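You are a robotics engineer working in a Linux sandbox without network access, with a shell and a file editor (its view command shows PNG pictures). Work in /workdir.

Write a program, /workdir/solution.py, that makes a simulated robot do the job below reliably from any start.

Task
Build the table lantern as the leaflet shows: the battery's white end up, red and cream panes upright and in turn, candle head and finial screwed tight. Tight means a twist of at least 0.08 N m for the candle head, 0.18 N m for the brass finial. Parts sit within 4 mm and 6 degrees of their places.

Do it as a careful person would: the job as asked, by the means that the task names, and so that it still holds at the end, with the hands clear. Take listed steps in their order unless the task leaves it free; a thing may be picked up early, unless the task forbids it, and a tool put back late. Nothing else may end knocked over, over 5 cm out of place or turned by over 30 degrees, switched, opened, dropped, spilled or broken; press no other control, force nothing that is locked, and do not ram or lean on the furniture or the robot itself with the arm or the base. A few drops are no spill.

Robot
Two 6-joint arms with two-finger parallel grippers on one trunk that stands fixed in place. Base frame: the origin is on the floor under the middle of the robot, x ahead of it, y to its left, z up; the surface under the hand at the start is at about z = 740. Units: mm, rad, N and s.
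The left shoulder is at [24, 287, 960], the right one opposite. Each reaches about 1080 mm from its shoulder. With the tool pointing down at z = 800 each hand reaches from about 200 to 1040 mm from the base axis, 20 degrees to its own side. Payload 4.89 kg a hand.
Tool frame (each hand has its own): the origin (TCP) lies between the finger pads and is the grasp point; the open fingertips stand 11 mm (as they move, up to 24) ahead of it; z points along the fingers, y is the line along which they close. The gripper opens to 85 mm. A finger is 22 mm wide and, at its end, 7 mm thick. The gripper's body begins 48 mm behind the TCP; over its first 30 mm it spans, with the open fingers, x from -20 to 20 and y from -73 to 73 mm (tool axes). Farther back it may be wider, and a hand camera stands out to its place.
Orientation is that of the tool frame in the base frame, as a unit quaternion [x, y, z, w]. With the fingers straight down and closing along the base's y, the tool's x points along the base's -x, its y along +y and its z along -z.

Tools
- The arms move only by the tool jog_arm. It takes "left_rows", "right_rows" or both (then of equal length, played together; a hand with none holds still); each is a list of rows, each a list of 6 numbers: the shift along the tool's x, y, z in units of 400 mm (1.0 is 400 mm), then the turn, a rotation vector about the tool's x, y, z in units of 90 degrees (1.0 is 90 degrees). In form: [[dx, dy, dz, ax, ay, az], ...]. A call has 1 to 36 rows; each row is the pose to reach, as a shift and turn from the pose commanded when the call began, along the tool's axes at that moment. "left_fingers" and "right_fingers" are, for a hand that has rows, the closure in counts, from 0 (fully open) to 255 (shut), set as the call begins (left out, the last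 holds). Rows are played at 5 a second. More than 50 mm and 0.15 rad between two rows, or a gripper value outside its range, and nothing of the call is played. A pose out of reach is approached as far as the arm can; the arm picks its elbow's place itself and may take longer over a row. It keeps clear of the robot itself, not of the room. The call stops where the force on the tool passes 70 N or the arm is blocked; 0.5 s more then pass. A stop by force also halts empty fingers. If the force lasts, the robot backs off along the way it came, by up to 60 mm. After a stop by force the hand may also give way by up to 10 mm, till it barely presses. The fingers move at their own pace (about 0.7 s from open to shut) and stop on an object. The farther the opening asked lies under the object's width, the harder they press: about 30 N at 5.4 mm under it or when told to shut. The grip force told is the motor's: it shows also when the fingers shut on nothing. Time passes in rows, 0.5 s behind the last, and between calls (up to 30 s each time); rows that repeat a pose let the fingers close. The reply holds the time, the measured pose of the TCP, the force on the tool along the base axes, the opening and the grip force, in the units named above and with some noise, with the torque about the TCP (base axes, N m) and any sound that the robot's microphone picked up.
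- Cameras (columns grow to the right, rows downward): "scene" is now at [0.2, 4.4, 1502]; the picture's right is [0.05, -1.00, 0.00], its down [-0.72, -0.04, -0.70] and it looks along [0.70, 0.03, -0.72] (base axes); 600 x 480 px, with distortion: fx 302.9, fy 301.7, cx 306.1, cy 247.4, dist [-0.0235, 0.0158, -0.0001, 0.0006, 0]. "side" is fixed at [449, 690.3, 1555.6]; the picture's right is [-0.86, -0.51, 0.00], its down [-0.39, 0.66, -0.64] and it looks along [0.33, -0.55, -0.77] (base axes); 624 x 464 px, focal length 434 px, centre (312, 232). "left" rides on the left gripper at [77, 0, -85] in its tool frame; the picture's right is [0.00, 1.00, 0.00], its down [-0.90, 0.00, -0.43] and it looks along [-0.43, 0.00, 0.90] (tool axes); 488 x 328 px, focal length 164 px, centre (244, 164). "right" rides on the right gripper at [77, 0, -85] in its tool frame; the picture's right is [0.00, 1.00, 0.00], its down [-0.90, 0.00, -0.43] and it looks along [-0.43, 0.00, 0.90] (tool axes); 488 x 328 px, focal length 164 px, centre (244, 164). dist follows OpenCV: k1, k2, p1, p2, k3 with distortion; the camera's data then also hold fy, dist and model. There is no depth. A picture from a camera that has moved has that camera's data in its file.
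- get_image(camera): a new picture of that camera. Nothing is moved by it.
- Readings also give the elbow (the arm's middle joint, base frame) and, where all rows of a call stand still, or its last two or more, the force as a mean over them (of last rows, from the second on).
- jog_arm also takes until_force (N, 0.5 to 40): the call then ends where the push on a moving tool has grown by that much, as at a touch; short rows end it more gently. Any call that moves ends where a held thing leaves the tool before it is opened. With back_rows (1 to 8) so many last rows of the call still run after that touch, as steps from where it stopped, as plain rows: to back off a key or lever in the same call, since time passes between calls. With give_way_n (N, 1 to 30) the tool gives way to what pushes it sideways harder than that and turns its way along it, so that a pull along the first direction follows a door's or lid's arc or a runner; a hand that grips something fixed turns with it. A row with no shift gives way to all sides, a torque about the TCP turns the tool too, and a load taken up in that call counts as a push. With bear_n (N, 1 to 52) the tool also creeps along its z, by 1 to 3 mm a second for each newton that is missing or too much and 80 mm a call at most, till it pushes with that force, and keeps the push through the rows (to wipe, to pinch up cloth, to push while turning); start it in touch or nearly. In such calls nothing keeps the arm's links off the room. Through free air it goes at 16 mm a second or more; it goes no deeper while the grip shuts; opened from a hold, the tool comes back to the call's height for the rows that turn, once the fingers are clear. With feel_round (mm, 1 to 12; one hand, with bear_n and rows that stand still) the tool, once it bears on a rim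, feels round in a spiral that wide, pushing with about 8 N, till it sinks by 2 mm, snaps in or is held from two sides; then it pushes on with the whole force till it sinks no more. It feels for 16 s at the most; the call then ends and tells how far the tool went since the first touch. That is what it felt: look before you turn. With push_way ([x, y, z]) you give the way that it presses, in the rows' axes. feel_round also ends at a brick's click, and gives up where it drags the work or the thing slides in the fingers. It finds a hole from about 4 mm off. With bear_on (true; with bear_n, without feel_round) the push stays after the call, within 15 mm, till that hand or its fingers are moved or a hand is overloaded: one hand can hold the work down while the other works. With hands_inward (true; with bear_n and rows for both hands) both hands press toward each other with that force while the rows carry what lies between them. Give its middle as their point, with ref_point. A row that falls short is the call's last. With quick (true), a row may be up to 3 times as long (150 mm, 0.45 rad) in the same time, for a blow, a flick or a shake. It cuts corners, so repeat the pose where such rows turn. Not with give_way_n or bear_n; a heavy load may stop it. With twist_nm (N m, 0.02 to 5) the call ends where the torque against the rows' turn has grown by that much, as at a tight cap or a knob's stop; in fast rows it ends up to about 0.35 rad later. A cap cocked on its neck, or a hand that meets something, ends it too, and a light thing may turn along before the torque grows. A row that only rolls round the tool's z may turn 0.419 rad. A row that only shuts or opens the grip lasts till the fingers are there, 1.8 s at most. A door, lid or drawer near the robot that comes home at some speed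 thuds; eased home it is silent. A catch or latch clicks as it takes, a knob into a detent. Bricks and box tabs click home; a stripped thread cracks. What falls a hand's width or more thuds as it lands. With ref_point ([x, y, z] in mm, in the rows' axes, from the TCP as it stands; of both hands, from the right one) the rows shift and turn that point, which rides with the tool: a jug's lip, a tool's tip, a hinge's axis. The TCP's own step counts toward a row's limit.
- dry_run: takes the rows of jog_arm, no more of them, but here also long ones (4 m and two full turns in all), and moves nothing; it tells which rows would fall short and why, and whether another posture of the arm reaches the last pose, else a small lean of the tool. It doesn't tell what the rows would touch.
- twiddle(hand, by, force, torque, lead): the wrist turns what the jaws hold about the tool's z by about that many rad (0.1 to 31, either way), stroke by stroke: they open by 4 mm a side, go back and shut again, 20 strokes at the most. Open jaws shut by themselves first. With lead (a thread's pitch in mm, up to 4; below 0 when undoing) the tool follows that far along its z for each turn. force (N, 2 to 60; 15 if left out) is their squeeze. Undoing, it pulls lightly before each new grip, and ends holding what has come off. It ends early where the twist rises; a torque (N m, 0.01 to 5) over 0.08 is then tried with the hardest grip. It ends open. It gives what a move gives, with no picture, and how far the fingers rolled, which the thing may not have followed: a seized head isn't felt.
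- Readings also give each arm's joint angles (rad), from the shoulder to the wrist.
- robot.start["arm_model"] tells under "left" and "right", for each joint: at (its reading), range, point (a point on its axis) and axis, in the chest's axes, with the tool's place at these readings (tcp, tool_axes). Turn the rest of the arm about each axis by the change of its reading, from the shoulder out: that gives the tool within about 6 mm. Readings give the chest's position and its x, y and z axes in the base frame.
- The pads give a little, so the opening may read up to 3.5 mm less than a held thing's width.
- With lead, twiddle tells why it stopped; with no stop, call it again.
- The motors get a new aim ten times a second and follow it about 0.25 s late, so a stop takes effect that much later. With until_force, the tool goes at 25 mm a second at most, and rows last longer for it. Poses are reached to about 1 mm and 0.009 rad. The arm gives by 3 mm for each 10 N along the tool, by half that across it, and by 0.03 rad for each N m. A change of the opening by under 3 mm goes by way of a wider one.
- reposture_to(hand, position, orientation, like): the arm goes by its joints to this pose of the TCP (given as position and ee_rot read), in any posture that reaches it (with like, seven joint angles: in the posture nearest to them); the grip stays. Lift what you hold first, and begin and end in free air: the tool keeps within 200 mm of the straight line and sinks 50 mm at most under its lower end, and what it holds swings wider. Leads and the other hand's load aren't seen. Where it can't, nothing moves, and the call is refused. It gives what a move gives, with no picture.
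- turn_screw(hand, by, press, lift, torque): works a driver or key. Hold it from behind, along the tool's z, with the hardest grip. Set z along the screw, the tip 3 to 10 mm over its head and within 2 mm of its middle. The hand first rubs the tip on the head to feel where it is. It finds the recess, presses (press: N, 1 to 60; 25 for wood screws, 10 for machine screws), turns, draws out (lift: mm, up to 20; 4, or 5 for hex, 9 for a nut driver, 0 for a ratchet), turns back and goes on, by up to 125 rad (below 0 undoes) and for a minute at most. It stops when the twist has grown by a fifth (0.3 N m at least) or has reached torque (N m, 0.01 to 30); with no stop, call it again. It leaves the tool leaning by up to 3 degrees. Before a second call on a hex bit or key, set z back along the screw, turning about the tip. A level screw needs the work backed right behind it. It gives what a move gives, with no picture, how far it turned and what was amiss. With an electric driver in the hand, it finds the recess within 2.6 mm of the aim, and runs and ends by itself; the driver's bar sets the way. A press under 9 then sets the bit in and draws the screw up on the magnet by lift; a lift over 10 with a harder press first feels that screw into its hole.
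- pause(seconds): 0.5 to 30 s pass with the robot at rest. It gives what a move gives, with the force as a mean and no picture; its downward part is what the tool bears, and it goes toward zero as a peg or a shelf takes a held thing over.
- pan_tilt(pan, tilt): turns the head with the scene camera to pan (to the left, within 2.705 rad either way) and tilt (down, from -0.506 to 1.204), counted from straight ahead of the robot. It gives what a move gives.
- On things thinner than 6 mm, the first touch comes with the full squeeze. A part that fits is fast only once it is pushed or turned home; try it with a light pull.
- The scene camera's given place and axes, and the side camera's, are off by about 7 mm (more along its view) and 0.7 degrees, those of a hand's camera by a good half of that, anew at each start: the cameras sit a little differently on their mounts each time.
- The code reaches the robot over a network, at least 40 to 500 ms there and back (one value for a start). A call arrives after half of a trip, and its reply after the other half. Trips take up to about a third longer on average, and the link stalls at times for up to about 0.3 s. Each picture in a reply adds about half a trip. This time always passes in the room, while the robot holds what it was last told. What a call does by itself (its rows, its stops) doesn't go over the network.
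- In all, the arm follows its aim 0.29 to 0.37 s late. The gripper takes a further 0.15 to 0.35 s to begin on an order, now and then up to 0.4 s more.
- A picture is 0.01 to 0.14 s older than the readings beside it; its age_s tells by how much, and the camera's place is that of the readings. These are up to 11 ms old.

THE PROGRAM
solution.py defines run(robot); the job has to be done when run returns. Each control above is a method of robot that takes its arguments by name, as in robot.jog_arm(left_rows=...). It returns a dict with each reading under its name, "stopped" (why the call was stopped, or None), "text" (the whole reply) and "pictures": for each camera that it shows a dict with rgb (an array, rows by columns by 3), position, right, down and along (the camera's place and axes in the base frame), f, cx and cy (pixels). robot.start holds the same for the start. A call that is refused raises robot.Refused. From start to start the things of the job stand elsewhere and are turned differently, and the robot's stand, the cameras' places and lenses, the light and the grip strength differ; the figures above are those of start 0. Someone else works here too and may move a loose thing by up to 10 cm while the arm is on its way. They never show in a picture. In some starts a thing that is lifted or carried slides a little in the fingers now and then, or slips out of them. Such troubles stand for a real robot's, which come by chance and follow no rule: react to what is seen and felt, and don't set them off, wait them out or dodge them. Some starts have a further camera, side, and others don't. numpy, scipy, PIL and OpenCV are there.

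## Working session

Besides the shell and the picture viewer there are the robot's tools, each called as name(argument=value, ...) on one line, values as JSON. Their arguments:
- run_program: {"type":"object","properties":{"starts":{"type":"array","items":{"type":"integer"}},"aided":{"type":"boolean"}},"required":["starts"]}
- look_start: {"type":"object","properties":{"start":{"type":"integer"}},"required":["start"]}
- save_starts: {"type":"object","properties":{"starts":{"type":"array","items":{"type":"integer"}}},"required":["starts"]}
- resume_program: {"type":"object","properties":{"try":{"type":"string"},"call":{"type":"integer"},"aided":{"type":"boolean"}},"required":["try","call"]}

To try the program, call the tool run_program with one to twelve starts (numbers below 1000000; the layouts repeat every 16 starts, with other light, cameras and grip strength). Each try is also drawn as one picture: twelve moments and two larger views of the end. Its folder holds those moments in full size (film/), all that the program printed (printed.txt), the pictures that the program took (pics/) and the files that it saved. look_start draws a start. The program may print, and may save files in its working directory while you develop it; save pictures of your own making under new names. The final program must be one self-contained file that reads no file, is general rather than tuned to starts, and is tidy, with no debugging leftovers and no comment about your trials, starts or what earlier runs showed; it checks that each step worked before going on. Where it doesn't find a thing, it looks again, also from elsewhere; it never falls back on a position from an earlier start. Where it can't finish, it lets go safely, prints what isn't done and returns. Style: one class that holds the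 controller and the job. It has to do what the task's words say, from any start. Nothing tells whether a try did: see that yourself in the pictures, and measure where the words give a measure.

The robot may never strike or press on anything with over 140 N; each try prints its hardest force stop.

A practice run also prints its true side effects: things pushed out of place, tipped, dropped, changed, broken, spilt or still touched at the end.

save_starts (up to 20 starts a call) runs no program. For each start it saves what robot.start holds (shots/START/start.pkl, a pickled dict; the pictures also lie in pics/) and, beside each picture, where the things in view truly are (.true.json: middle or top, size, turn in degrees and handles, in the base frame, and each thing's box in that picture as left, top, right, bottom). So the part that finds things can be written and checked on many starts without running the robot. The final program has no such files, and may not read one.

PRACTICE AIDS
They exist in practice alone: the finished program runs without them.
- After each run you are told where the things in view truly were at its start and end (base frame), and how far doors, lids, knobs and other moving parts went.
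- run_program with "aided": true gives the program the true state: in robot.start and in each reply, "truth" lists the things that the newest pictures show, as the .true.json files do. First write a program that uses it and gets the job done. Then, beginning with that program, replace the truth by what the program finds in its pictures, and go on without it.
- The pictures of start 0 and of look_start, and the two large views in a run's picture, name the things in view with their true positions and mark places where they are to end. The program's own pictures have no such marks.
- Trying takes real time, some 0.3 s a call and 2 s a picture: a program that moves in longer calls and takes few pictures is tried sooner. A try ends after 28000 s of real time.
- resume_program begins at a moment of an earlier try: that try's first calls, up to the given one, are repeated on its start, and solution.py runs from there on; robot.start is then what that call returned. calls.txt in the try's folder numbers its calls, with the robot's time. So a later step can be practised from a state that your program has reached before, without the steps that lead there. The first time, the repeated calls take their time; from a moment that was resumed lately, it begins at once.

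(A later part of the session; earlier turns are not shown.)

```bash
cd /workdir; cat src/a_geometry.py
```

```text
"""Builds the table lantern in the leaflet's order, by sight and by touch.

Every part has a small 3D model. Parts are found by their colours, measured by fitting the model's
edges to the hand cameras' pictures, and measured again in the fingers before they are set in.
Lengths are in mm, angles in degrees, and poses are 4x4 matrices in the robot's base frame.
"""
import functools
import itertools
from types import SimpleNamespace as Record

import cv2
import numpy as np
from scipy import ndimage
from scipy.spatial import ConvexHull
from scipy.spatial.transform import Rotation

TABLE = 740.0
HANDS = ("left", "right")


# ---------------------------------------------------------------- poses

def shift(x=0.0, y=0.0, z=0.0):
    pose = np.eye(4)
    pose[:3, 3] = x, y, z
    return pose


def twist(offset, rotvec):
    pose = shift(*offset)
    pose[:3, :3] = Rotation.from_rotvec(rotvec).as_matrix()
    return pose


def turn(axis, degrees):
    return twist((0, 0, 0), np.eye(3)["xyz".index(axis)] * np.radians(degrees))


def upright(x, y, z, yaw=0.0):
    return shift(x, y, z) @ turn("z", yaw)


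def inverse(pose):
    return np.linalg.inv(pose)


def carry(pose, points):
    return np.asarray(points, float) @ pose[:3, :3].T + pose[:3, 3]


def rotvec_of(pose):
    return Rotation.from_matrix(pose[:3, :3]).as_rotvec()


def yaw_of(pose):
    return np.degrees(np.arctan2(-pose[0, 1], pose[1, 1]))


def lean_of(pose):
    return np.degrees(np.arccos(np.clip(pose[2, 2], -1, 1)))


def wrap(degrees, period=360.0):
    return (degrees + period / 2) % period - period / 2


def unit(vectors):
    return vectors / np.maximum(np.linalg.norm(vectors, axis=-1, keepdims=True), 1e-9)


def ramp(values, low, high):
    return np.clip((values - low) / (high - low), 0, 1)


def nudged(pose, step, pivot):
    """The pose shifted by step[:3] and turned about a pivot by the rotation vector step[3:]."""
    return twist(pivot + step[:3], step[3:]) @ shift(*-pivot) @ pose


def downward(yaw=0.0, tilt=0.0):
    """Tool axes with the fingers down, tilted away from the side that the camera is on."""
    return turn("z", yaw) @ turn("y", 180 - tilt)


# ---------------------------------------------------------------- models

def ring(sides, radius, z):
    angles = np.arange(sides) * 2 * np.pi / sides
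    return np.c_[radius * np.cos(angles), radius * np.sin(angles), np.full(sides, float(z))]


def lathe(sides, *profile):
    """The rings of a convex solid round the z axis, from (radius, z) pairs."""
    return np.array([ring(sides, radius, z) for radius, z in profile])


def prism(outline, *heights):
    return np.array([[(x, y, z) for x, y in outline] for z in heights], float)


def box(length, width, bottom, top):
    x, y = length / 2, width / 2
    return prism([(x, y), (-x, y), (-x, -y), (x, -y)], bottom, top)


def mirrored(half):
    """An outline from its half on the side of positive y."""
    return list(half) + [(x, -y) for x, y in reversed(half) if y > 0]


def planes_of(points):
    return np.unique(ConvexHull(np.reshape(points, (-1, 3))).equations.round(4), axis=0)


def surface_points(solid, step):
    """Points all over a convex body's surface."""
    corners = solid.reshape(-1, 3)
    points = []
    for a, b, c in corners[ConvexHull(corners).simplices]:
        count = int(max(np.linalg.norm(b - a), np.linalg.norm(c - a), np.linalg.norm(c - b)) / step) + 1
        points += [a + (b - a) * i / count + (c - a) * j / count
                   for i in range(count + 1) for j in range(count + 1 - i)]
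    points = np.array(points)
    return points[np.unique((points / step * 1.5).round(), axis=0, return_index=True)[1]]


def edges_of(rings):
    """The edges of a solid as (start, end, normal of one face, normal of the other)."""
    along = np.roll(rings, -1, axis=1)
    faces = unit(np.cross(along[:-1] - rings[:-1], rings[1:] - rings[:-1]))
    caps = np.broadcast_to(unit(np.cross(rings[0], along[0]).sum(axis=0)), rings[:1].shape)
    stack = np.concatenate([-caps, faces, caps])
    rims = np.stack([rings, along, stack[:-1], stack[1:]], axis=2)
    rails = np.stack([rings[:-1], rings[1:], faces, np.roll(faces, 1, axis=1)], axis=2)
    return np.concatenate([rims.reshape(-1, 4, 3), rails.reshape(-1, 4, 3)])


def outline_edges(loop):
    up = np.broadcast_to([0.0, 0.0, 1.0], loop.shape)
    return np.stack([loop, np.roll(loop, -1, axis=0), up, up], axis=1)


def model(bodies=(), marks=(), fill=(), hollow=(), steps=(6, 6), period=0, colours=()):
    """A part's model.

    bodies are convex and show their edges, fill is convex and shows none, hollow bodies give
    edges alone, and marks are outlines on top faces. Level and upright edges are sampled at the
    two steps. The part looks the same after a turn by period (0: after any turn). Each entry of
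    colours names a material, points that show it, and a weight (below 0: they don't show it).
    """
    samples = []
    edges = [edges_of(body) for body in [*bodies, *hollow]] + [outline_edges(m) for m in marks]
    for start, end, one, other in np.concatenate(edges):
        count = max(1, int(np.linalg.norm(end - start) / steps[int(start[2] != end[2])]))
        samples += [(start + (end - start) * (k + 0.5) / count, unit(end - start), one, other)
                    for k in range(count)]
    points, tangents, one, other = np.array(samples).transpose(1, 0, 2)
    solids = [solid.reshape(-1, 3) for solid in [*bodies, *fill]]
    corners = np.concatenate(solids)
    return Record(points=points, tangents=tangents, one=one, other=other, period=period,
                  colours=list(colours), solids=solids, planes=[planes_of(s) for s in solids],
                  skin=np.concatenate([surface_points(solid, 12) for solid in solids]),
                  height=corners[:, 2].max(), radius=np.hypot(*corners[:, :2].T).max())


def carried_planes(shape, pose):
    back = inverse(pose)
    return [planes @ back for planes in shape.planes]


def assembly(frame, members):
    """One model of a frame and the parts in it, which are given as (model, pose in the frame)."""
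    members = [(frame, np.eye(4)), *members]
    whole = Record(**vars(frame))
    for field in ("points", "skin"):
        setattr(whole, field, np.concatenate([carry(pose, getattr(shape, field))
                                              for shape, pose in members]))
    for field in ("tangents", "one", "other"):
        setattr(whole, field, np.concatenate([getattr(shape, field) @ pose[:3, :3].T
                                              for shape, pose in members]))
    whole.planes = [planes for shape, pose in members for planes in carried_planes(shape, pose)]
    whole.colours = [(colour, carry(pose, probes), weight / (len(members) - 1 if index else 1))
                     for index, (shape, pose) in enumerate(members)
                     for colour, probes, weight in shape.colours]
    whole.height = whole.skin[:, 2].max()
    return whole


def disc(radii, z, sides=6):
    return np.concatenate([ring(sides, radius, z) for radius in radii])


def post_model(side=14.45, thick=12.7, lip=3.6, slot=5.0, depth=5.8, height=142.2, **facts):
    """A post is the corner of a hexagonal wall, with a groove for a pane at either end."""
    apex, along, inward = np.array([9.1, 0]), np.array([-0.5, 0.866]), np.array([-0.866, -0.5])
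    end, outer, floor, back, inner, heel = (
        tuple(apex + along * (side - deep) + inward * across) for deep, across in
        ((0, 0), (0, lip), (depth, lip), (depth, lip + slot), (0, lip + slot), (0, thick)))
    wing = [tuple(apex), end, outer, floor]
    pieces = [wing, [(x, -y) for x, y in wing], mirrored([tuple(apex), floor, back]),
              mirrored([back, inner, heel])]
    outline = mirrored([tuple(apex), end, outer, floor, back, inner, heel])
    return model(fill=[prism(piece, 0, height) for piece in pieces],
                 hollow=[prism(outline, 0, height)], steps=(1.8, 12), period=360, **facts)


SOCKET = prism(mirrored([(81.0, 0), (73.3, 13.9), (60.6, 6.7)]), 24)[0]
POST_RACK = [upright(x, y, 6, 180) for x in (-27, 27) for y in (-70, 0, 70)]
PANE_RACK = [upright(0, y, 6) for y in (87.5, 52.5, 17.5, -17.5, -52.5, -87.5)]
POST_SEATS = [turn("z", 60 * k) @ shift(70.6, 0, 10) for k in range(6)]
LEAFLET_LEAN = turn("y", 28)

MODELS = {
    "base": model(
        [lathe(6, (95, 2.7), (95, 24)), lathe(24, (12.5, 30), (12.5, 64.7))],
        [carry(turn("z", 60 * k), SOCKET) for k in range(6)] + [ring(16, 7.9, 64.7)],
        [lathe(16, (21.5, 24), (21.5, 28), (19, 30))], period=60,
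        colours=[("wood", disc((45, 86), 24), 1), ("brass", disc((16,), 30), 0.6),
                 ("wood", carry(turn("z", 30), disc((100,), 12)), -0.6)]),
    "crown": model(
        [lathe(6, (92, 0), (92, 18)), lathe(6, (13.5, 18), (13.5, 61))],
        fill=[lathe(8, (3.5, 61), (3.5, 78))], period=60,
        colours=[("wood", disc((18, 45, 65, 84), 18), 1), ("brass", disc((16,), 30), -1),
                 ("wood", carry(turn("z", 30), disc((98,), 10)), -0.6)]),
    "roof": model(
        [lathe(6, (102, 3.5), (102, 6)), lathe(6, (26.4, 33), (26.4, 46))], [ring(6, 14.6, 46)],
        [lathe(6, (90, 0), (99, 6), (60, 15)), lathe(6, (60, 15), (26, 33))], period=60,
        colours=[("green", carry(turn("z", 15), disc((50, 80), 12, 12)), 1),
                 ("green", carry(turn("z", 30), disc((104,), 0)), -0.6)]),
    "battery": model(
        [lathe(16, (7, 0), (7, 34)), lathe(16, (7, 34), (7, 48))], steps=(3, 4),
        colours=[("blue", np.array([(0, 0, 8), (0, 0, 16), (0, 0, 24)]), 1),
                 ("blue", disc((28,), 16), -1)]),
    "candle head": model(
        [lathe(24, (17, 0), (17, 40))], fill=[lathe(8, (2, 40), (4.6, 49), (0.5, 64))],
        colours=[("white", disc((11,), 40), 1), ("white", disc((34,), 30, 10), -1),
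                 ("paper", disc((34,), 30, 10), -1)]),
    "chimney": model(
        [lathe(24, (26.5, 0), (26.5, 99.5))], [ring(24, 23, 99.5)],
        colours=[("frost", np.concatenate([disc((14,), z) for z in (15, 50, 85)]), 1),
                 ("frost", disc((70,), 50, 10), -1)]),
    "finial": model(
        [lathe(24, (18, 0), (18, 3), (13, 7)), lathe(24, (13, 7), (13, 20), (5, 26))],
        fill=[lathe(8, (5, 26), (6.5, 29), (1, 35))],
        colours=[("brass", disc((0, 9), 12), 1), ("brass", disc((34,), 8, 10), -1),
                 ("wood", disc((34,), 8, 10), -1), ("pine", disc((34,), 8, 10), -0.5)]),
    "post": post_model(colours=[("wood", np.array([(0, 0, z) for z in range(35, 140, 20)]), 1)]),
    "pane": model(
        [box(60, 4, 0, 125)], steps=(1.3, 8), period=180,
        colours=[("yellow", np.array([(x, 0, 124) for x in (-20, 0, 20)]), 1),
                 ("red", np.array([(x, 0, z) for x in (-20, 20) for z in (40, 100)]), 0.5)]),
    "post rack": model(
        [box(104, 204, 0, 24)], steps=(12, 12), period=180,
        colours=[("pine", box(80, 70, 24, 24)[0], 0.5), ("pine", box(90, 190, 24, 24)[0], 0.5)]),
    "pane rack": model(
        [box(80, 220, 0, 24)], steps=(12, 12), period=180,
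        colours=[("pine", np.array([(x, y, 22) for x in (-35, 35)
                                    for y in range(-100, 101, 40)]), 1),
                 ("pine", box(60, 250, 10, 10)[0], -0.5)]),
    "leaflet": model(
        [carry(LEAFLET_LEAN, box(2, 420, 0, 300))], steps=(15, 15), period=360,
        colours=[("paper", carry(LEAFLET_LEAN, [(0, y, z) for y in range(-200, 201, 50)
                                                for z in (12, 95, 185, 285)]), 1),
                 ("paper", np.array([(-22, y, 0) for y in range(-200, 201, 50)]), -0.6),
                 ("paper", carry(LEAFLET_LEAN, [(0, y, z) for y in (-232, 232)
                                                for z in (10, 40, 70)]), -0.5)]),
}


# ---------------------------------------------------------------- arms and hands

SHOULDERS = {"left": np.array([60.0, 420.0, 960.0]), "right": np.array([60.0, -420.0, 960.0])}
PARKED = {"left": shift(430, 560, 1120) @ downward(), "right": shift(430, -560, 1120) @ downward()}
CAMERA_MOUNT = shift(76.6, 0, -84.7) @ turn("y", -25.51) @ turn("z", 90)


def fingertips(opening):
    """How far the fingertips stand ahead of the tool's origin."""
    return np.sqrt(57.15 ** 2 - (opening / 2 - 5.6) ** 2) - 32.6


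def hand_solids(opening):
    """Convex bodies that cover the gripper, in the tool's frame."""
    inner, tip = opening / 2, fingertips(opening)
    knuckle = -70 - 25 * (opening / 85) ** 2
    finger = [(11.5, [(inner, tip), (inner + 7, tip), (inner + 13, tip - 7), (inner + 13, tip - 38),
                      (inner, tip - 38)]),
              (14, [(inner, tip - 37), (inner + 14, tip - 37), (inner + 33, tip - 46),
                    (70, knuckle), (30, -95), (inner, tip - 50)]),
              (19.5, [(inner + 1, tip - 46), (inner + 12, tip - 42), (22, -90), (6, -85)])]
    solids = [np.array([(x, side * y, z) for x in (-half, half) for y, z in outline])
              for half, outline in finger for side in (-1, 1)]
    return solids + [box(40, 76, -100, -48), lathe(12, (39, -280), (39, -95)),
                     carry(shift(-45), box(26, 38, -124, -80)),
                     carry(shift(68), box(62, 32, -122, -80))]


def hidden(points, eye, planes, grow):
    """Which points a convex body, grown by a margin, hides from the eye."""
    start = points @ planes[:, :3].T + planes[:, 3] - grow
    rate = (eye - points) @ planes[:, :3].T
    crossing = -start / np.where(np.abs(rate) < 1e-9, 1e-9, rate)
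    enters = np.where(rate < 0, crossing, 0).max(axis=1)
    leaves = np.where(rate >= 0, crossing, 1).min(axis=1)
    return np.maximum(enters, 0) < np.minimum(leaves, 1)


@functools.lru_cache(maxsize=None)
def hand_skin(opening):
    """Points on the gripper, and the room that each of them stands for."""
    solids = hand_solids(opening)
    steps = [4] * 2 + [7] * 5 + [14] * (len(solids) - 7)
    skins = [surface_points(solid, step) for solid, step in zip(solids, steps)]
    return np.concatenate(skins), np.repeat(np.array(steps) / 2 - 2, [len(skin) for skin in skins])


def posture(hand, pose):
    """For a pose of the tool: the arm's spare reach, the last joint's roll, the wrist's joints."""
    side = 1 if hand == "left" else -1
    wrist = carry(pose, (0, 0, -242)) - SHOULDERS[hand]
    heading = np.arctan2(wrist[1], wrist[0]) + side * np.arcsin(min(134 / np.hypot(*wrist[:2]), 1))
    across = np.array([-np.sin(heading), np.cos(heading), 0.0])
    link = unit(np.cross(pose[:3, 2], across))
    joints = np.array([wrist, wrist - 100 * link, wrist - 100 * link + side * 134 * across])
    return Record(spare=797 - np.linalg.norm(joints[2]), heading=np.degrees(heading),
                  roll=np.degrees(np.arctan2(-link @ pose[:3, 1], -link @ pose[:3, 0])),
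                  joints=joints + SHOULDERS[hand])


def within_reach(hand, pose):
    """The pose, drawn in toward the shoulder as far as the arm needs."""
    inward = unit((SHOULDERS[hand] - pose[:3, 3]) * (1, 1, 0))
    for _ in range(3):
        pose = shift(*inward * max(0.0, 2 - posture(hand, pose).spare)) @ pose
    return pose


def straight_way(hand, start, goal, step):
    """Poses from start to goal, eased at both ends, turning the way that the wrist allows."""
    first, last = posture(hand, start), posture(hand, goal)
    spin = wrap(yaw_of(goal) - yaw_of(start))
    spin += 360 * round((last.roll + last.heading - first.roll - first.heading - spin) / 360)
    rest = rotvec_of(inverse(turn("z", spin) @ start) @ goal)
    offset = goal[:3, 3] - start[:3, 3]
    rows = max(np.linalg.norm(offset) / step, (np.radians(abs(spin)) + np.linalg.norm(rest)) / 0.14)
    count = int(rows) + (3 if rows > 1 else 1)
    paces = np.minimum(np.minimum(np.arange(count), np.arange(count)[::-1]) + 1, 3)
    paces = paces if count > 4 else np.ones(count)
    return [nudged(start, np.r_[offset * t, 0, 0, np.radians(spin) * t], start[:3, 3])
            @ twist((0, 0, 0), rest * t) for t in np.cumsum(paces) / paces.sum()]


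def clearance(points, room, solids):
    """The least distance from points, less the room round each, to convex solids."""
    if not solids:
        return np.inf
    planes = np.concatenate(solids)
    firsts = np.cumsum([0] + [len(solid) for solid in solids[:-1]])
    outside = np.maximum.reduceat(planes[:, :3] @ points.T + planes[:, 3:], firsts)
    return (outside - room).min()
```

```bash
cd /workdir; cat src/b_vision.py
```

```text
# ---------------------------------------------------------------- pictures

def make_view(picture, lens, opening):
    """A hand camera's picture. Its lens record holds the corrections that calibration finds."""
    axes = np.array([picture["right"], picture["down"], picture["along"]], float).T
    told = twist(picture["position"], Rotation.from_matrix(axes).as_rotvec())
    rgb = cv2.GaussianBlur(np.asarray(picture["rgb"], np.float32), (0, 0), 0.6)
    return Record(rgb=rgb, told=told, tool=told @ inverse(CAMERA_MOUNT), lens=lens, f=picture["f"],
                  centre=np.array([picture["cx"], picture["cy"]]) - 0.5, maps=None,
                  gripper=[planes_of(solid) for solid in hand_solids(opening)[:7]])


def camera_of(view):
    return view.told @ twist(view.lens.error[:3], view.lens.error[3:6])


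def project(view, points):
    local = carry(inverse(camera_of(view)), points)
    focal = view.f * (1 + view.lens.error[6])
    return focal * local[..., :2] / np.maximum(local[..., 2:], 1.0) + view.centre


def in_picture(view, pixels, border=3):
    size = np.array(view.rgb.shape[1::-1])
    return ((pixels > border) & (pixels < size - 1 - border)).all(axis=-1)


def behind_gripper(view, points, grow):
    to_tool = inverse(view.tool)
    local, eye = carry(to_tool, points), carry(to_tool, camera_of(view)[:3, 3])
    return np.any([hidden(local, eye, planes, grow) for planes in view.gripper], axis=0)


def colour_maps(view):
    """How much each pixel looks like each material, judged against the table's own colour."""
    if view.maps is not None:
        return view.maps
    rows, columns = np.mgrid[:view.rgb.shape[0]:2, :view.rgb.shape[1]:2]
    rays = np.dstack([(columns - view.centre[0]) / view.f, (rows - view.centre[1]) / view.f,
                      np.ones(rows.shape)])
    covered = behind_gripper(view, carry(camera_of(view), 400 * rays.reshape(-1, 3)), 4)
    covered = cv2.resize(covered.reshape(rows.shape).astype(np.uint8), view.rgb.shape[1::-1])
    if view.lens.white is None:
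        grid = np.array(list(itertools.product(range(600, 950, 10), range(-300, 600, 10), [TABLE])))
        pixels = project(view, grid)
        column, row = pixels[in_picture(view, pixels)].astype(int).T
        seen = view.rgb[row, column][covered[row, column] == 0]
        view.lens.white = np.median(seen[seen[:, 1] > 0.85 * np.median(seen[:, 1])], axis=0)
    red, light, blue = np.log((view.rgb + 6) / (view.lens.white + 6)).transpose(2, 0, 1)
    warm, sunny = red - light, light - blue
    table = (ramp(np.abs(warm), 0.1, 0.06) * ramp(np.abs(sunny - 0.05), 0.16, 0.11)
             * ramp(light, -0.8, -0.6) * (1 - covered))
    contrast = light - cv2.blur(light * table, (71, 71)) / (cv2.blur(table, (71, 71)) + 1e-3)
    plain = ramp(np.abs(warm), 0.14, 0.07)
    wood = np.maximum(ramp(warm - sunny, 0.1, 0.28), ramp(warm, 0.38, 0.55) * ramp(sunny, 0.8, 0.6))
    view.maps = {
        "wood": wood * ramp(warm, 0.02, 0.1),
        "red": ramp(warm, 0.6, 1.0),
        "green": ramp(-warm, 0.15, 0.35) * ramp(sunny, -0.4, -0.25),
        "blue": ramp(-warm - sunny, 0.2, 0.55) * ramp(-sunny, 0.1, 0.22) * ramp(-warm, 0.04, 0.12),
        "brass": ramp(sunny - warm, 0.2, 0.5) * ramp(warm, -0.1, 0),
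        "yellow": ramp(sunny, 0.15, 0.35) * ramp(light, -0.7, -0.35),
        "pine": ramp(warm, 0.07, 0.15) * ramp(sunny, 0.04, 0.14) * (1 - wood),
        "white": ramp(contrast, 0.06, 0.22) * plain * ramp(np.abs(sunny + 0.02), 0.2, 0.1),
        "frost": ramp(-contrast, 0.04, 0.16) * plain * ramp(np.abs(sunny + 0.1), 0.16, 0.08)
        * ramp(light, -1.0, -0.8),
        "paper": ramp(-sunny, 0.06, 0.12) * plain * ramp(light, -0.5, -0.25),
        "table": table,
        "open": 1.0 - covered}
    view.maps = {name: values.astype(np.float32) for name, values in view.maps.items()}
    return view.maps


def sample(picture, pixels):
    return cv2.remap(picture, pixels.astype(np.float32), None, cv2.INTER_LINEAR)


def without(view, solids):
    """The view with what these convex bodies (given by their corners) cover ruled out."""
    maps = dict(colour_maps(view))
    maps["open"] = maps["open"].copy()
    for corners in solids:
        if (carry(inverse(camera_of(view)), corners)[:, 2] > 20).all():
            outline = cv2.convexHull(project(view, corners).round().astype(np.int32))
            cv2.fillConvexPoly(maps["open"], outline, 0.0)
    return Record(**{**vars(view), "maps": maps})


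def colour_score(shape, places, axes, views):
    """How well the colours in the views agree with a part at each of these places."""
    score = 0.0
    for colour, probes, weight in shape.colours:
        points = places[:, None] + probes @ axes[:3, :3].T
        total = count = 0.0
        for view in views:
            maps, pixels = colour_maps(view), project(view, points)
            seen = sample(maps["open"], pixels)
            total += (seen * sample(maps[colour], pixels)).sum(axis=1)
            count += seen.sum(axis=1)
        score += weight * total / np.maximum(count, min(1.5, 0.5 * len(views)) * len(probes))
    return score / sum(weight for _, _, weight in shape.colours if weight > 0)


def colour_candidates(shape, views, allowed, count):
    """The best places on the table for a part, by colour, as (score, pose)."""
    step = float(np.clip(shape.radius / 8, 4, 14))
    xs, ys = np.arange(440, 1200, step), np.arange(-620, 860, step)
    places = np.stack(np.meshgrid(xs, ys, [TABLE]), axis=-1).reshape(-1, 3)
    places = places[allowed(places)]
    if not len(places):
        return []
    yaws = [0] if not shape.period else np.arange(-30, 30, 7.5) if shape.period == 60 \
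        else np.arange(-36, 37, 6)
    scores = np.array([np.concatenate([colour_score(shape, chunk, turn("z", yaw), views) for chunk
                                       in np.array_split(places, len(places) // 8000 + 1)])
                       for yaw in yaws])
    best, found = scores.max(axis=0), []
    for _ in range(count):
        index = best.argmax()
        place, yaw, score = places[index], yaws[scores[:, index].argmax()], best[index]
        nearby = place + np.mgrid[-3:4, -3:4, :1].reshape(3, -1).T * step / 3
        for angle in yaw + np.arange(-4.5, 5, 1.5) if shape.period else [0]:
            finer = colour_score(shape, nearby, turn("z", angle), views)
            if finer.max() > score:
                place, yaw, score = nearby[finer.argmax()], angle, finer.max()
        found.append((score, upright(*place, yaw)))
        best = np.where(np.linalg.norm(places - place, axis=1) < shape.radius + 25, -9, best)
    return found


GRID = np.mgrid[400:1250:5, -700:950:5, TABLE:TABLE + 1].transpose(1, 2, 3, 0)[:, :, 0]


def on_grid(values, places):
    cells = np.rint((places[..., :2] - GRID[0, 0, :2]) / 5).astype(int)
    cells = np.clip(cells, 0, np.array(values.shape) - 1)
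    return values[cells[..., 0], cells[..., 1]]


def bare_table(views):
    """The cells of the grid at which some view shows the bare table top."""
    seen = np.max([sample(colour_maps(view)["table"], project(view, GRID)) for view in views], axis=0)
    labels = ndimage.label(ndimage.binary_opening(seen > 0.5, np.ones((3, 3))))[0]
    middle = labels[(np.abs(GRID[..., :2] - (780, 100)) < (180, 400)).all(axis=-1)]
    return labels == np.bincount(middle[middle > 0]).argmax()


def depth_inside(cells):
    """For each cell of the grid, how far it lies inside a region; below 0 outside."""
    return 5 * (ndimage.distance_transform_edt(cells) - ndimage.distance_transform_edt(~cells))


# ---------------------------------------------------------------- fitting models to edges

def visible_edges(shape, pose, view, others):
    """The model's edge samples that this view shows: points, pixels, and normals in the picture."""
    eye = camera_of(view)[:3, 3]
    own_eye = carry(inverse(pose), eye)
    one = ((own_eye - shape.points) * shape.one).sum(axis=1) > 0
    other = ((own_eye - shape.points) * shape.other).sum(axis=1) > 0
    bend = (shape.one * shape.other).sum(axis=1)
    chosen = np.flatnonzero((one != other) | (one & other & ((bend < 0.8) | (bend > 0.9999))))
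    for planes in shape.planes:
        chosen = chosen[~hidden(shape.points[chosen], own_eye, planes, -0.4)]
    points = carry(pose, shape.points[chosen])
    keep = in_picture(view, project(view, points)) & ~behind_gripper(view, points, 2.5)
    for planes in others:
        keep[keep] = ~hidden(points[keep], eye, planes, 0.3)
    chosen, points = chosen[keep], points[keep]
    pixels = project(view, points)
    along = project(view, points + shape.tangents[chosen] @ pose[:3, :3].T) - pixels
    return Record(view=view, points=points, pixels=pixels, normals=unit(along)[:, ::-1] * (-1, 1),
                  weight=np.minimum(np.linalg.norm(along, axis=1) * 1.6, 1.0)
                  * np.where((one != other)[chosen], 1.0, 0.5))


def edge_profiles(edges, reach):
    """Edge strength across each sample: offsets in pixels, raw slope, and a share from 0 to 1."""
    offsets = np.arange(-reach - 0.5, reach + 0.51, 0.25)
    across = edges.pixels[:, None] + edges.normals[:, None] * offsets[:, None]
    along = edges.normals[:, None, ::-1] * (1, -1)
    colour = np.mean([cv2.remap(edges.view.rgb, (across + k * along).astype(np.float32), None,
                                cv2.INTER_CUBIC, borderMode=cv2.BORDER_REPLICATE)
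                      for k in (-1, 0, 1)], axis=0)
    slope = np.linalg.norm(colour[:, 4:] - colour[:, :-4], axis=2)
    relative = (slope / (colour[:, 2:-2].mean(axis=2) + 30)) ** 2
    return offsets[2:-2], slope, relative / (relative + 0.09 ** 2)


def edge_offsets(edges, reach):
    """Where the picture's edge lies from each sample, in pixels, and how clear it is."""
    offsets, slope, share = edge_profiles(edges, reach + 0.5)
    peaks = (slope[:, 1:-1] >= slope[:, :-2]) & (slope[:, 1:-1] > slope[:, 2:])
    liking = peaks * slope[:, 1:-1] * np.exp(-(offsets[1:-1] / reach) ** 2)
    rows, best = np.arange(len(slope)), liking.argmax(axis=1) + 1
    before, peak, after = (slope[rows, best + k] for k in (-1, 0, 1))
    between = 0.5 * (before - after) / np.minimum(before - 2 * peak + after, -1e-6)
    return offsets[best] + 0.25 * np.clip(between, -1, 1), share[rows, best] * peaks.any(axis=1)


def edge_weights(edges, offsets, share, reach):
    return edges.weight * share / (1 + (offsets / (0.3 * reach)) ** 2) / 0.6 ** 2


def edge_jacobians(edges, pivot):
    """How the samples move across their edges with the part's pose and with the lens error."""
    view, camera = edges.view, camera_of(edges.view)
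    local = carry(inverse(camera), edges.points)
    outward = ((edges.pixels - view.centre) * edges.normals).sum(axis=1, keepdims=True)
    slope = np.c_[view.f * edges.normals, -outward] / local[:, 2:]
    world = slope @ camera[:3, :3].T
    return (np.c_[world, np.cross(edges.points - pivot, world)],
            np.c_[-slope, np.cross(slope, local), outward])


def freedom(x=0.0, y=0.0, z=0.0, roll=0.0, pitch=0.0, yaw=0.0, axes=np.eye(4)):
    """How far a pose may be off along and about some axes, as a matrix of standard steps."""
    spread = np.r_[x, y, z, np.radians([roll, pitch, yaw])]
    return np.kron(np.eye(2), axes[:3, :3]) * spread


def search_pose(shape, pose, views, spread, pivot, others, random):
    """The pose within the spread at which the model's edges meet the most edges in the views."""
    sets = [visible_edges(shape, pose, view, others) for view in views]
    sets = [edges for edges in sets if len(edges.points)]
    if not sets:
        return np.zeros(6)
    moves = np.concatenate([edge_jacobians(edges, pivot)[0] for edges in sets]) @ spread
    reach = float(np.clip(np.ceil(2.5 * np.linalg.norm(moves, axis=1).max()), 2, 30))
    share = np.concatenate([edge_profiles(edges, reach)[2] * 1.5 * edges.weight[:, None]
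                            for edges in sets])
    share = (share - 0.7 * ndimage.uniform_filter1d(share, 21, axis=1)) / len(share)
    tries, rows = np.zeros((1, 6)), np.arange(len(share))
    for scale, count in ((1.1, 2500), (0.3, 800), (0.1, 400)):
        tries = np.r_[tries, tries[random.integers(len(tries), size=count)]
                      + random.normal(size=(count, 6)) * scale * spread.any(axis=0)]
        columns = np.clip(np.rint((tries @ moves.T + reach) * 4).astype(int), 0, share.shape[1] - 1)
        scores = share[rows, columns].sum(axis=1) - 0.004 * (tries ** 2).sum(axis=1)
        tries = tries[np.argsort(-scores)[:12]]
    return spread @ tries[0]


def fit_pose(shape, pose, views, spread, others=(), pivot=(0, 0, 0), search=True):
    """Fits a model to the views. Gives the pose, the share of its edges found, and its doubt."""
    random = np.random.default_rng(0)
    pivot, step = carry(pose, pivot), np.zeros(6)
    for scale in (1.0, 0.35) if search else ():
        step += search_pose(shape, nudged(pose, step, pivot), views, spread * scale,
                            pivot + step[:3], others, random)
    amount, support, seen = np.linalg.pinv(spread) @ step, 0.0, 0
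    for reach in (2.5, 2.0, 1.5, 1.5):
        step = spread @ amount
        normal, pull, found, total = np.eye(6), -amount, 0.0, 0.0
        for view in views:
            edges = visible_edges(shape, nudged(pose, step, pivot), view, others)
            if len(edges.points):
                offsets, share = edge_offsets(edges, reach)
                moves = edge_jacobians(edges, pivot + step[:3])[0] @ spread
                weights = edge_weights(edges, offsets, share, reach)
                normal += moves.T @ (moves * weights[:, None])
                pull += moves.T @ (offsets * weights)
                found += (edges.weight * ramp(share, 0.1, 0.4) * ramp(np.abs(offsets), 1.3, 0.6)).sum()
                total += edges.weight.sum()
        amount = amount + np.linalg.solve(normal, pull)
        support, seen = found / max(total, 6.0), total
    return Record(pose=nudged(pose, spread @ amount, pivot), support=support, seen=seen,
                  doubt=spread @ np.linalg.solve(normal, spread.T))


def calibrate(shape, pose, views, others):
    """Adjusts the lenses' errors and a part's place together to fit the views; gives the place."""
    lenses = list({id(view.lens): view.lens for view in views}.values())
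    stiffness = np.tile(np.array([3, 3, 3, 0.006, 0.006, 0.006, 0.01]) ** -2.0, len(lenses))
    for reach in (7, 6, 5, 4, 4, 3, 3, 2.5, 2, 2, 1.5, 1.5, 1.5):
        normal = np.diag(np.r_[stiffness, 0.01, 0.01, 100])
        pull = np.r_[-stiffness * np.concatenate([lens.error for lens in lenses]), 0, 0, 0]
        for view in views:
            edges = visible_edges(shape, pose, view, others)
            if len(edges.points):
                offsets, share = edge_offsets(edges, reach)
                by_pose, by_lens = edge_jacobians(edges, pose[:3, 3])
                moves = np.hstack([by_lens * (lens is view.lens) for lens in lenses]
                                  + [by_pose[:, (0, 1, 5)]])
                weights = edge_weights(edges, offsets, share, reach)
                normal += moves.T @ (moves * weights[:, None])
                pull += moves.T @ (offsets * weights)
        *changes, x, y, yaw = np.linalg.solve(normal, pull)
        for lens, change in zip(lenses, np.reshape(changes, (-1, 7))):
            lens.error = lens.error + change
        pose = nudged(pose, np.array([x, y, 0, 0, 0, yaw]), pose[:3, 3])
    return pose
```

```bash
cd /workdir; cat src/c_controller.py
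```

```text
# ---------------------------------------------------------------- the job

def grip_rule(height, width, yaws=range(0, 360, 15), tilts=(0, 15, 30), spare=24, lift=12):
    """Where and how a part is pinched, how much wider the jaws open, and how far it is lifted."""
    return Record(height=height, width=width, yaws=yaws, tilts=tilts, spare=spare, lift=lift)


GRIPS = {
    "base": grip_rule(48, 25),
    "battery": grip_rule(48, 14),
    "candle head": grip_rule(26, 34, tilts=(0,)),
    "chimney": grip_rule(86, 53, spare=22),
    "post": grip_rule(126, 19, yaws=(60, 90, 120, 240, 270, 300), spare=14, lift=28),
    "pane": grip_rule(122, 4, yaws=(0, 180), spare=14, lift=28),
    "crown": grip_rule(42, 24, yaws=range(0, 360, 60)),
    "roof": grip_rule(46, 46, yaws=range(0, 360, 60), tilts=(0,)),
    "finial": grip_rule(19.5, 26, tilts=(0,)),
}
RACKS = {"post rack": ("post", POST_RACK), "pane rack": ("pane", PANE_RACK)}
SAFE_HEIGHT = TABLE + 175


class LanternBuilder:
    """Controls the two arms and builds the lantern with them."""

    def __init__(self, robot):
        self.robot = robot
        self.readings = dict(robot.start)
        self.aim = {hand: self.tool(hand) for hand in HANDS}
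        self.lenses = {hand: Record(error=np.zeros(7), white=None) for hand in HANDS}
        self.parts = {}
        self.held = None
        self.overview = []
        self.bare = None

    def note(self, *words):
        pass

    # ------------------------------------------------------------ moving

    def call(self, control, **arguments):
        reply = getattr(self.robot, control)(**arguments)
        self.readings.update(reply)
        if self.held:
            self.set_pose(self.held.part, self.tool(self.held.hand) @ self.held.pose)
        return reply

    def tool(self, hand):
        rotation = Rotation.from_quat(self.readings[hand + "_ee_rot"])
        return twist(self.readings[hand + "_position"], rotation.as_rotvec())

    def opening(self, hand):
        return float(np.clip(self.readings[hand + "_grip_width"], 0, 85))

    def force(self, hand):
        return np.array(self.readings[hand + "_wrist_force"], float)

    def play(self, hand, poses, **options):
        """Takes the tool through the poses. Gives the reason if the move was stopped."""
        stopped = None
        while poses and not stopped:
            batch, poses = poses[:20], poses[20:]
            steps = [inverse(self.aim[hand]) @ pose for pose in batch]
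            rows = [np.r_[step[:3, 3] / 400, rotvec_of(step) / (np.pi / 2)].tolist() for step in steps]
            stopped = self.call("jog_arm", **{hand + "_rows": rows}, **options)["stopped"]
            miss = inverse(batch[-1]) @ self.tool(hand)
            arrived = np.linalg.norm(miss[:3, 3]) < 5 and np.linalg.norm(rotvec_of(miss)) < 0.02
            self.aim[hand] = batch[-1] if arrived and not stopped else self.tool(hand)
        return stopped

    def glide(self, hand, *goals, step=40):
        """Moves through free air, in straight lines from goal to goal."""
        poses = [self.aim[hand]]
        for goal in goals:
            poses += straight_way(hand, poses[-1], goal, step)
        stopped = self.play(hand, poses[1:] + poses[-1:])
        if stopped:
            raise RuntimeError(f"the {hand} arm was stopped: {stopped}")

    def settle(self, hand, goal, tip=(0, 0, 0), tolerance=0.35):
        """Corrects the tool's pose until a point that rides with it is where the goal puts it."""
        self.glide(hand, goal, step=20)
        for _ in range(6):
            tool = self.tool(hand)
            miss, lean = carry(goal, tip) - carry(tool, tip), rotvec_of(goal @ inverse(tool))
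            if np.hypot(*miss[:2]) < tolerance and abs(miss[2]) < 1 and np.linalg.norm(lean) < 0.008:
                break
            self.aim[hand] = tool
            self.play(hand, [nudged(tool, np.r_[miss, lean * (np.linalg.norm(lean) > 0.005)],
                                    carry(tool, tip))])
        self.aim[hand] = self.tool(hand)

    def lower(self, hand, depth, force, step=2.5):
        """Goes straight down by depth, or less if it meets this force. Tells whether it did."""
        count = max(1, int(np.ceil(depth / step)))
        poses = [shift(z=-depth * (k + 1) / count) @ self.aim[hand] for k in range(count)]
        return bool(self.play(hand, poses, until_force=force))

    def set_jaws(self, hand, opening):
        counts = int(np.clip(round(255 * (1 - opening / 85.5)), 0, 255))
        self.play(hand, [self.aim[hand]] * 2, **{hand + "_fingers": counts})

    def room(self, hand, pose, opening, solids):
        """The distance from the hand, the wrist and what is held to the solids, at this pose."""
        points, room = hand_skin(int(np.ceil(opening / 2) * 2))
        if self.held and self.held.hand == hand:
            skin = carry(self.held.pose, MODELS[self.held.part.kind].skin)
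            points, room = np.r_[points, skin], np.r_[room, np.full(len(skin), 2)]
        return clearance(np.r_[carry(pose, points), posture(hand, pose).joints],
                         np.r_[room, 65, 65, 65], solids)

    def travel(self, hand, goal):
        """Goes up, across and down to the goal, by the lowest way that is well clear."""
        other = HANDS[hand == "left"]
        if np.linalg.norm(self.aim[other][:3, 3] - PARKED[other][:3, 3]) > 20:
            self.cross(other, PARKED[other])
        self.cross(hand, goal)

    def cross(self, hand, goal):
        start, opening = self.aim[hand], self.opening(hand)
        loaded = self.held and self.held.hand == hand
        solids = self.obstacles()
        wanted = min(25, *(self.room(hand, pose, opening, solids) - 3 for pose in (start, goal)))
        lowest = max(start[2, 3], goal[2, 3])
        if not loaded and np.linalg.norm((goal - start)[:2, 3]) > 30:
            lowest = max(lowest, SAFE_HEIGHT + 25)
        best = None
        for height in lowest + np.array([0, 15, 30, 60, 90, 120, 160, 200, 250]):
            tops = [within_reach(hand, shift(z=height - pose[2, 3]) @ pose) for pose in (start, goal)]
            legs = zip([start, *tops], [*tops, goal])
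            room = min(self.room(hand, pose, opening, solids)
                       for leg in legs for pose in straight_way(hand, *leg, 30))
            if best is None or room > best[0]:
                best = room, tops
            if room >= wanted:
                break
        if best[0] < min(wanted, 3):
            raise RuntimeError(f"the {hand} arm finds no clear way")
        self.glide(hand, *best[1], goal, step=30 if loaded else 45)

    # ------------------------------------------------------------ what is where

    def members(self, frame):
        return [part for part in self.parts.values() if part.frame is frame]

    def shape_of(self, frame):
        return assembly(MODELS[frame.kind], [(MODELS[part.kind], inverse(frame.pose) @ part.pose)
                                             for part in self.members(frame)])

    def set_pose(self, frame, pose):
        for part in self.members(frame):
            part.pose = pose @ inverse(frame.pose) @ part.pose
        frame.pose = pose

    def others(self, *left_out):
        return [part for part in self.parts.values()
                if not any(one is part or one is part.frame for one in left_out)]

    def obstacles(self, *left_out, with_held=False):
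        left_out += (self.held.part,) if self.held and not with_held else ()
        return [planes for part in self.others(*left_out)
                for planes in carried_planes(MODELS[part.kind], part.pose)]

    # ------------------------------------------------------------ looking

    def look(self, hand):
        picture = self.robot.get_image(camera=hand)["pictures"][hand]
        view = make_view(picture, self.lenses[hand], self.opening(hand))
        if self.held and self.held.hand == hand:
            self.set_pose(self.held.part, view.tool @ self.held.pose)
        return view

    def survey(self, offset=(0, 0)):
        """Looks over the whole table from high up, with both hands."""
        stations = [("left", 600, 600, 12), ("left", 730, 400, 5), ("left", 600, 120, 12),
                    ("right", 620, -300, 12), ("right", 650, -20, 8)]
        self.overview = []
        for hand, x, y, tilt in stations:
            pose = shift(x + offset[0], y + offset[1], 1110) @ downward(0, tilt)
            self.travel(hand, within_reach(hand, pose))
            self.overview.append(self.look(hand))
        self.bare = bare_table(self.overview)

    def candidates(self, part, views, near=None):
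        """Places on the table at which the views may show the part, the likeliest first."""
        shape, others = self.shape_of(part), self.others(part)
        solids = self.obstacles(part, with_held=True)
        table = depth_inside(ndimage.binary_fill_holes(self.bare))

        def allowed(places):
            free = on_grid(table, places) > (-10 if shape.radius < 50 else -220)
            if near is not None:
                free &= np.linalg.norm(places - near, axis=1) < 160
            for planes in solids:
                free &= ((places + (0, 0, 5)) @ planes[:, :3].T + planes[:, 3]).max(axis=1) \
                    > min(shape.radius / 2, 20)
            return free

        corners = [carry(other.pose, solid) for other in others for solid in MODELS[other.kind].solids]
        masked = [without(view, corners) for view in views] if shape.radius < 50 else views
        found = []
        for colour, pose in colour_candidates(shape, masked, allowed, 5 if shape.radius < 50 else 1):
            fit = fit_pose(shape, pose, views, freedom(8, 8, yaw=3 * bool(shape.period)), solids)
            self.note("  candidate", part.kind, round(colour, 2), fit)
            if colour > 0.15 and fit.support > 0.35:
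                found.append((colour + fit.support, fit.pose))
        return [pose for _, pose in sorted(found, key=lambda entry: -entry[0])]

    def track(self, part, views, spread=3.0):
        """Measures a part on the table anew. Tells whether the views show it where it was."""
        shape, solids = self.shape_of(part), self.obstacles(part, with_held=True)
        fit = fit_pose(shape, part.pose, views,
                       freedom(spread, spread, yaw=spread / 2 * bool(shape.period)), solids)
        corners = [carry(other.pose, solid) for other in self.others(part)
                   for solid in MODELS[other.kind].solids] if shape.radius < 50 else []
        colour = colour_score(MODELS[part.kind], fit.pose[None, :3, 3], fit.pose,
                              [without(view, corners) for view in views])[0]
        self.note("  track", part.kind, round(colour, 2), fit, fit.pose[:2, 3] - part.pose[:2, 3])
        if fit.support > 0.4:
            self.set_pose(part, fit.pose)
        return fit.support > 0.4

    def viewpoint(self, hand, target, height, yaw, tilt=0):
        """A pose from which the hand looks along its fingers at the target; None if there is none."""
        pose = shift(*target) @ downward(yaw, tilt) @ shift(z=-height)
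        fits = posture(hand, pose).spare > 0 and abs(posture(hand, pose).roll) < 168
        return pose if fits and self.room(hand, pose, self.opening(hand), self.obstacles()) > 20 else None

    def look_closely(self, part):
        """Looks at a part from above, with the hand that reaches it best."""
        hand = min(HANDS, key=lambda hand: np.linalg.norm(part.pose[:3, 3] - SHOULDERS[hand]))
        target = carry(part.pose, (0, 0, self.shape_of(part).height / 2))
        solids, best = self.obstacles(part), None
        heading = posture(hand, shift(*target) @ downward()).heading
        for yaw in heading + np.array([0, 40, -40, 80, -80, 120, -120, 160, -160]):
            pose = within_reach(hand, shift(*target[:2], SAFE_HEIGHT + 25) @ downward(yaw))
            eye, skin = carry(pose, CAMERA_MOUNT[:3, 3]), carry(part.pose, MODELS[part.kind].skin)
            shown = 1 - np.mean(np.any([hidden(skin, eye, planes, 0) for planes in solids], axis=0))
            score = shown - abs(yaw - heading) / 2000 + min(self.room(hand, pose, 85, solids) - 20, 0)
            if best is None or score > best[0]:
                best = score, pose
        self.travel(hand, best[1])
        return self.look(hand)

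    def find(self, kind):
        """Finds a part in the overview, looking again from elsewhere if need be."""
        part = self.parts.setdefault(kind, Record(kind=kind, pose=upright(0, 0, 0), frame=None))
        if kind in RACKS and not self.members(part):
            member, seats = RACKS[kind]
            for number, seat in enumerate(seats):
                self.parts[f"{member} {number}"] = Record(kind=member, pose=part.pose @ seat, frame=part)
        for offset in (None, (110, -90), (-60, 80), (60, 150)):
            if offset:
                self.survey(offset)
            for pose in self.candidates(part, self.overview)[:3]:
                self.set_pose(part, pose)
                if MODELS[kind].radius > 50 or self.track(part, [self.look_closely(part)], 5):
                    return part
        raise RuntimeError(f"the {kind} was not found")

    def calibrate_camera(self, hand):
        """Corrects a hand camera's mounting errors from views of the base all round."""
        base, views = self.parts["base"], []
        heading = posture(hand, base.pose @ downward()).heading
        self.set_jaws(hand, 85)
        for yaw, height, tilt in ((0, 230, 0), (-75, 200, 0), (-155, 190, 0), (-90, 110, 0), (-50, 120, 30),
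                                  (0, 95, 0), (50, 120, 30), (85, 110, 0), (160, 130, 0), (80, 220, 0)):
            poses = (self.viewpoint(hand, base.pose[:3, 3] + (0, 0, 10), height + more, heading + yaw,
                                    tilt + lean) for lean in (0, 15, 30) for more in (0, 40, 80))
            pose = next((pose for pose in poses if pose is not None), None)
            if pose is not None:
                self.travel(hand, pose)
                views.append(self.look(hand))
                self.track(base, views[-1:], 4)
        solids = self.obstacles(base)
        self.set_pose(base, calibrate(self.shape_of(base), base.pose, views, solids))
        self.note("calibrated", hand, len(views), self.lenses[hand].error * (1, 1, 1, 1e3, 1e3, 1e3, 100))
        for view in views:
            self.note("   ", fit_pose(self.shape_of(base), base.pose, [view], freedom(1, 1, yaw=1), solids))

    # ------------------------------------------------------------ picking up

    def comfort(self, hand, pose, opening, solids, rise):
        """What a pose costs in reach, wrist roll and room, with a rise above it; inf if barred."""
        stance, raised = posture(hand, pose), posture(hand, shift(z=rise) @ pose)
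        spare = min(stance.spare, raised.spare)
        if spare < 0 or abs(stance.roll) > 168:
            return np.inf
        room = self.room(hand, pose, opening, solids)
        return np.inf if room < 2.5 else (max(0, 25 - spare) + 3 * max(0, 15 - room)
                                          + abs(stance.roll) / 30)

    def turned_seats(self, kind, seat):
        return [seat @ turn("z", yaw) for yaw in np.arange(0, 360, MODELS[kind].period or 15)]

    def plan_grasp(self, part, seat, rise):
        """The hand and the tool's pose on the part that suit both its place and its seat."""
        rule, solids, known = GRIPS[part.kind], self.obstacles(part), {}
        opening = rule.width + rule.spare

        def cost(hand, pose, rise):
            key = hand, pose.round(2).tobytes()
            if key not in known:
                known[key] = self.comfort(hand, pose, opening, solids, rise)
            return known[key]

        best = np.inf, None, None
        for hand, tilt, yaw in itertools.product(HANDS, rule.tilts, rule.yaws):
            grasp = shift(z=rule.height) @ downward(yaw, tilt) @ shift(z=12 - fingertips(rule.width))
            total = tilt + 8 * (part.kind == "post" and yaw % 180 != 90)
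            total += cost(hand, part.pose @ grasp, rule.lift + 5)
            if total < best[0]:
                total += min(cost(hand, pose @ grasp, rise) for pose in self.turned_seats(part.kind, seat))
            if total < best[0]:
                best = total, hand, grasp
                plan = hand, tilt, yaw, round(total)
        if best[1] is None:
            raise RuntimeError(f"no hand can take the {part.kind} to its place")
        self.note("plan", part.kind, plan)
        return best[1:]

    def pick(self, part, seat, rise):
        rule = GRIPS[part.kind]
        hand, grasp = self.plan_grasp(part, seat, rise)
        above = MODELS[part.kind].height + 10 - (rule.height - 12)
        pose = part.pose @ grasp
        high = within_reach(hand, shift(z=max(above + 20, SAFE_HEIGHT + 25 - pose[2, 3])) @ pose)
        self.travel(hand, high)
        self.set_jaws(hand, 85)
        self.track(part.frame or part, [self.look(hand)], 4)
        self.glide(hand, within_reach(hand, shift(z=above) @ part.pose @ grasp))
        view = self.look(hand)
        if part.frame:
            fit = fit_pose(MODELS[part.kind], part.pose, [view], freedom(1.2, 1.2, 0, 0.7, 0.7, 1.5),
                           self.obstacles(part))
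            self.note("  in rack", fit, fit.pose[:3, 3] - part.pose[:3, 3])
            part.pose = fit.pose
        else:
            self.track(part, [view], 2)
        pose = part.pose @ grasp
        self.set_jaws(hand, rule.width + rule.spare)
        self.settle(hand, within_reach(hand, shift(z=above) @ pose), tolerance=1.0)
        self.aim[hand] = self.tool(hand)
        if self.play(hand, straight_way(hand, self.aim[hand], pose, 4), until_force=8):
            raise RuntimeError(f"the fingers met something at the {part.kind}")
        self.settle(hand, pose, tolerance=0.5)
        self.set_jaws(hand, 0)
        grasp = inverse(part.pose) @ self.tool(hand)
        self.note("  gripped", self.opening(hand), self.readings[hand + "_gripper_force"], self.force(hand))
        if not rule.width - 3.5 < self.opening(hand) < rule.width + 3:
            raise RuntimeError(f"the {part.kind} was missed")
        part.frame = None
        pinch = carry(inverse(grasp), (0, 0, rule.height))
        pose = nudged(inverse(grasp), np.array([0, -pinch[1], 0, 0, 0, 0]), pinch)
        self.held = Record(part=part, hand=hand, pose=pose, first=pose, width=self.opening(hand))
        self.glide(hand, shift(z=rule.lift) @ self.aim[hand], step=8)
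        self.note("  lifted", self.opening(hand), self.force(hand))
        self.measure_held(self.look(hand))

    def measure_held(self, view):
        """Measures the part in the fingers; takes it to have slid only if that fits clearly better."""
        held = self.held
        shape, pose = MODELS[held.part.kind], view.tool @ held.pose
        pinch, solids = (0, 0, GRIPS[held.part.kind].height), self.obstacles()
        yaw = 0.4 * bool(shape.period)
        still = freedom(0.25, 0.25, 0.25, 0.12, 0.08, yaw, axes=view.tool)
        sunk = still + freedom(z=5)
        swung = freedom(1.5, 0.3, 5, 0.3, 3, yaw, axes=view.tool)
        fits = [fit_pose(shape, pose, [view], spread, solids, pinch, search=spread is not still)
                for spread in (still, sunk, swung)]
        fit = fits[int(np.argmax([fit.support - 0.06 * k for k, fit in enumerate(fits)]))]
        for one in fits:
            change = inverse(view.tool) @ one.pose
            self.note("  in hand", "*" if one is fit else " ", one, "pinch", carry(change, pinch) - carry(held.first, pinch), "foot",
                      change[:3, 3] - held.first[:3, 3], np.degrees(rotvec_of(change @ inverse(held.first))))
        if fit.support > 0.4:
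            held.pose = inverse(view.tool) @ fit.pose
            self.set_pose(held.part, fit.pose)
        return fit.support > 0.4

    # ------------------------------------------------------------ setting down

    def best_seat(self, seat, rise):
        """Of the seat's like turns, the one that suits the hand as it holds the part."""
        held, rule = self.held, GRIPS[self.held.part.kind]
        solids, self.held = self.obstacles(), None
        seats = self.turned_seats(held.part.kind, seat)
        costs = [self.comfort(held.hand, pose @ inverse(held.pose), rule.width + rule.spare, solids, rise)
                 + abs(wrap(yaw_of(pose) - yaw_of(held.part.pose))) / 60 for pose in seats]
        self.held = held
        return seats[int(np.argmin(costs))]

    def release(self, frame=None):
        part, hand = self.held.part, self.held.hand
        rule, self.held = GRIPS[part.kind], None
        part.frame = frame
        self.set_jaws(hand, rule.width + rule.spare)
        above = self.shape_of(part).height + 20 - (rule.height - 12)
        self.glide(hand, shift(z=above) @ self.aim[hand], step=12)
        return hand

    def put_down(self, place):
        hand = self.held.hand
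        place = self.best_seat(place, 12)
        self.travel(hand, shift(z=12) @ place @ inverse(self.held.pose))
        self.measure_held(self.look(hand))
        self.settle(hand, shift(z=5) @ place @ inverse(self.held.pose), tolerance=1.5)
        touched = self.lower(hand, 14, 4, step=1.5)
        part = self.held.part
        self.note("  put down", touched, part.pose[:3, 3], self.force(hand))
        self.release()
        self.set_pose(part, upright(*part.pose[:2, 3], TABLE, yaw_of(part.pose)))
        self.track(part, [self.look(hand)], 3)

    # ------------------------------------------------------------ the site

    def free_table(self, movable):
        """For each cell, its distance from the table's rim and from all but the movable parts."""
        free = self.bare.copy()
        for part in self.parts.values():
            near = np.linalg.norm(GRID[..., :2] - part.pose[:2, 3], axis=-1)
            if any(part is one for one in movable):
                free |= (near < MODELS[part.kind].radius + 15) & self.table_top()
        for part in self.others(*movable):
            outline = carry(part.pose, MODELS[part.kind].skin)[:, :2]
            sides = ConvexHull(outline).equations
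            free &= (GRID[..., :2] @ sides[:, :2].T + sides[:, 2]).max(axis=-1) > 0
        return depth_inside(free)

    def table_top(self):
        rim = np.median([GRID[column.argmax(), 0, 0] for column in self.bare.T if column.any()])
        return GRID[..., 0] >= rim

    def make_site(self):
        """Clears a place that both arms reach well, and stands the base there."""
        base = self.parts["base"]
        needs = {"battery": 125, "candle head": 132, "chimney": 140, "finial": 158, "roof": 210}
        loose = [self.parts[kind] for kind in needs]
        away = lambda place: np.linalg.norm(GRID[..., :2] - place[:2], axis=-1)
        left, right = (away(SHOULDERS[hand]) for hand in HANDS)
        cost = (1.5 * np.maximum(left - 750, 0) + 0.8 * np.maximum(right - 775, 0)
                + 0.02 * away(base.pose[:3, 3]) + 15 * (away(base.pose[:3, 3]) > 4))
        for part in loose:
            cost += (away(part.pose[:3, 3]) < needs[part.kind]) * (70 if part.kind == "roof" else 25)
        cost += 5 * np.maximum(108 - self.free_table([base, *loose]), 0)
        cost += 5 * np.maximum(200 - away(self.parts["crown"].pose[:3, 3]), 0)
        site = GRID.reshape(-1, 3)[cost.argmin()]
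        self.note("site", site, cost.min(), on_grid(left, site), on_grid(right, site))
        for part in loose:
            if np.linalg.norm(part.pose[:2, 3] - site[:2]) < needs[part.kind]:
                room = self.free_table([part]) - MODELS[part.kind].radius
                cost = (away(part.pose[:3, 3]) + 8 * np.maximum(45 - room, 0) + 50 * np.maximum(10 - room, 0)
                        + 20 * np.maximum(needs[part.kind] + 20 - away(site), 0)
                        + 5 * np.maximum(np.minimum(left, right) - 800, 0))
                place = upright(*GRID.reshape(-1, 3)[cost.argmin()], yaw_of(part.pose))
                self.note("park", part.kind, place[:3, 3], cost.min())
                self.vacate(part)
                self.pick(part, place, 12)
                self.put_down(place)
        if np.linalg.norm(base.pose[:2, 3] - site[:2]) > 4:
            toward = site - SHOULDERS["right"]
            place = upright(*site, np.degrees(np.arctan2(toward[1], toward[0])))
            self.vacate(base)
            self.pick(base, place, 12)
            self.put_down(place)

    def vacate(self, part):
        near = np.linalg.norm(GRID[..., :2] - part.pose[:2, 3], axis=-1)
        self.bare |= (near < MODELS[part.kind].radius + 15) & self.table_top()

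    def prepare(self):
        for hand in HANDS:
            self.glide(hand, shift(z=max(1120 - self.aim[hand][2, 3], 0)) @ self.aim[hand])
        self.survey()
        for kind in ("base", "leaflet", "post rack", "pane rack", "crown", "roof"):
            self.find(kind)
        self.calibrate_camera("left")
        for kind in ("chimney", "candle head", "finial", "battery"):
            self.find(kind)
```

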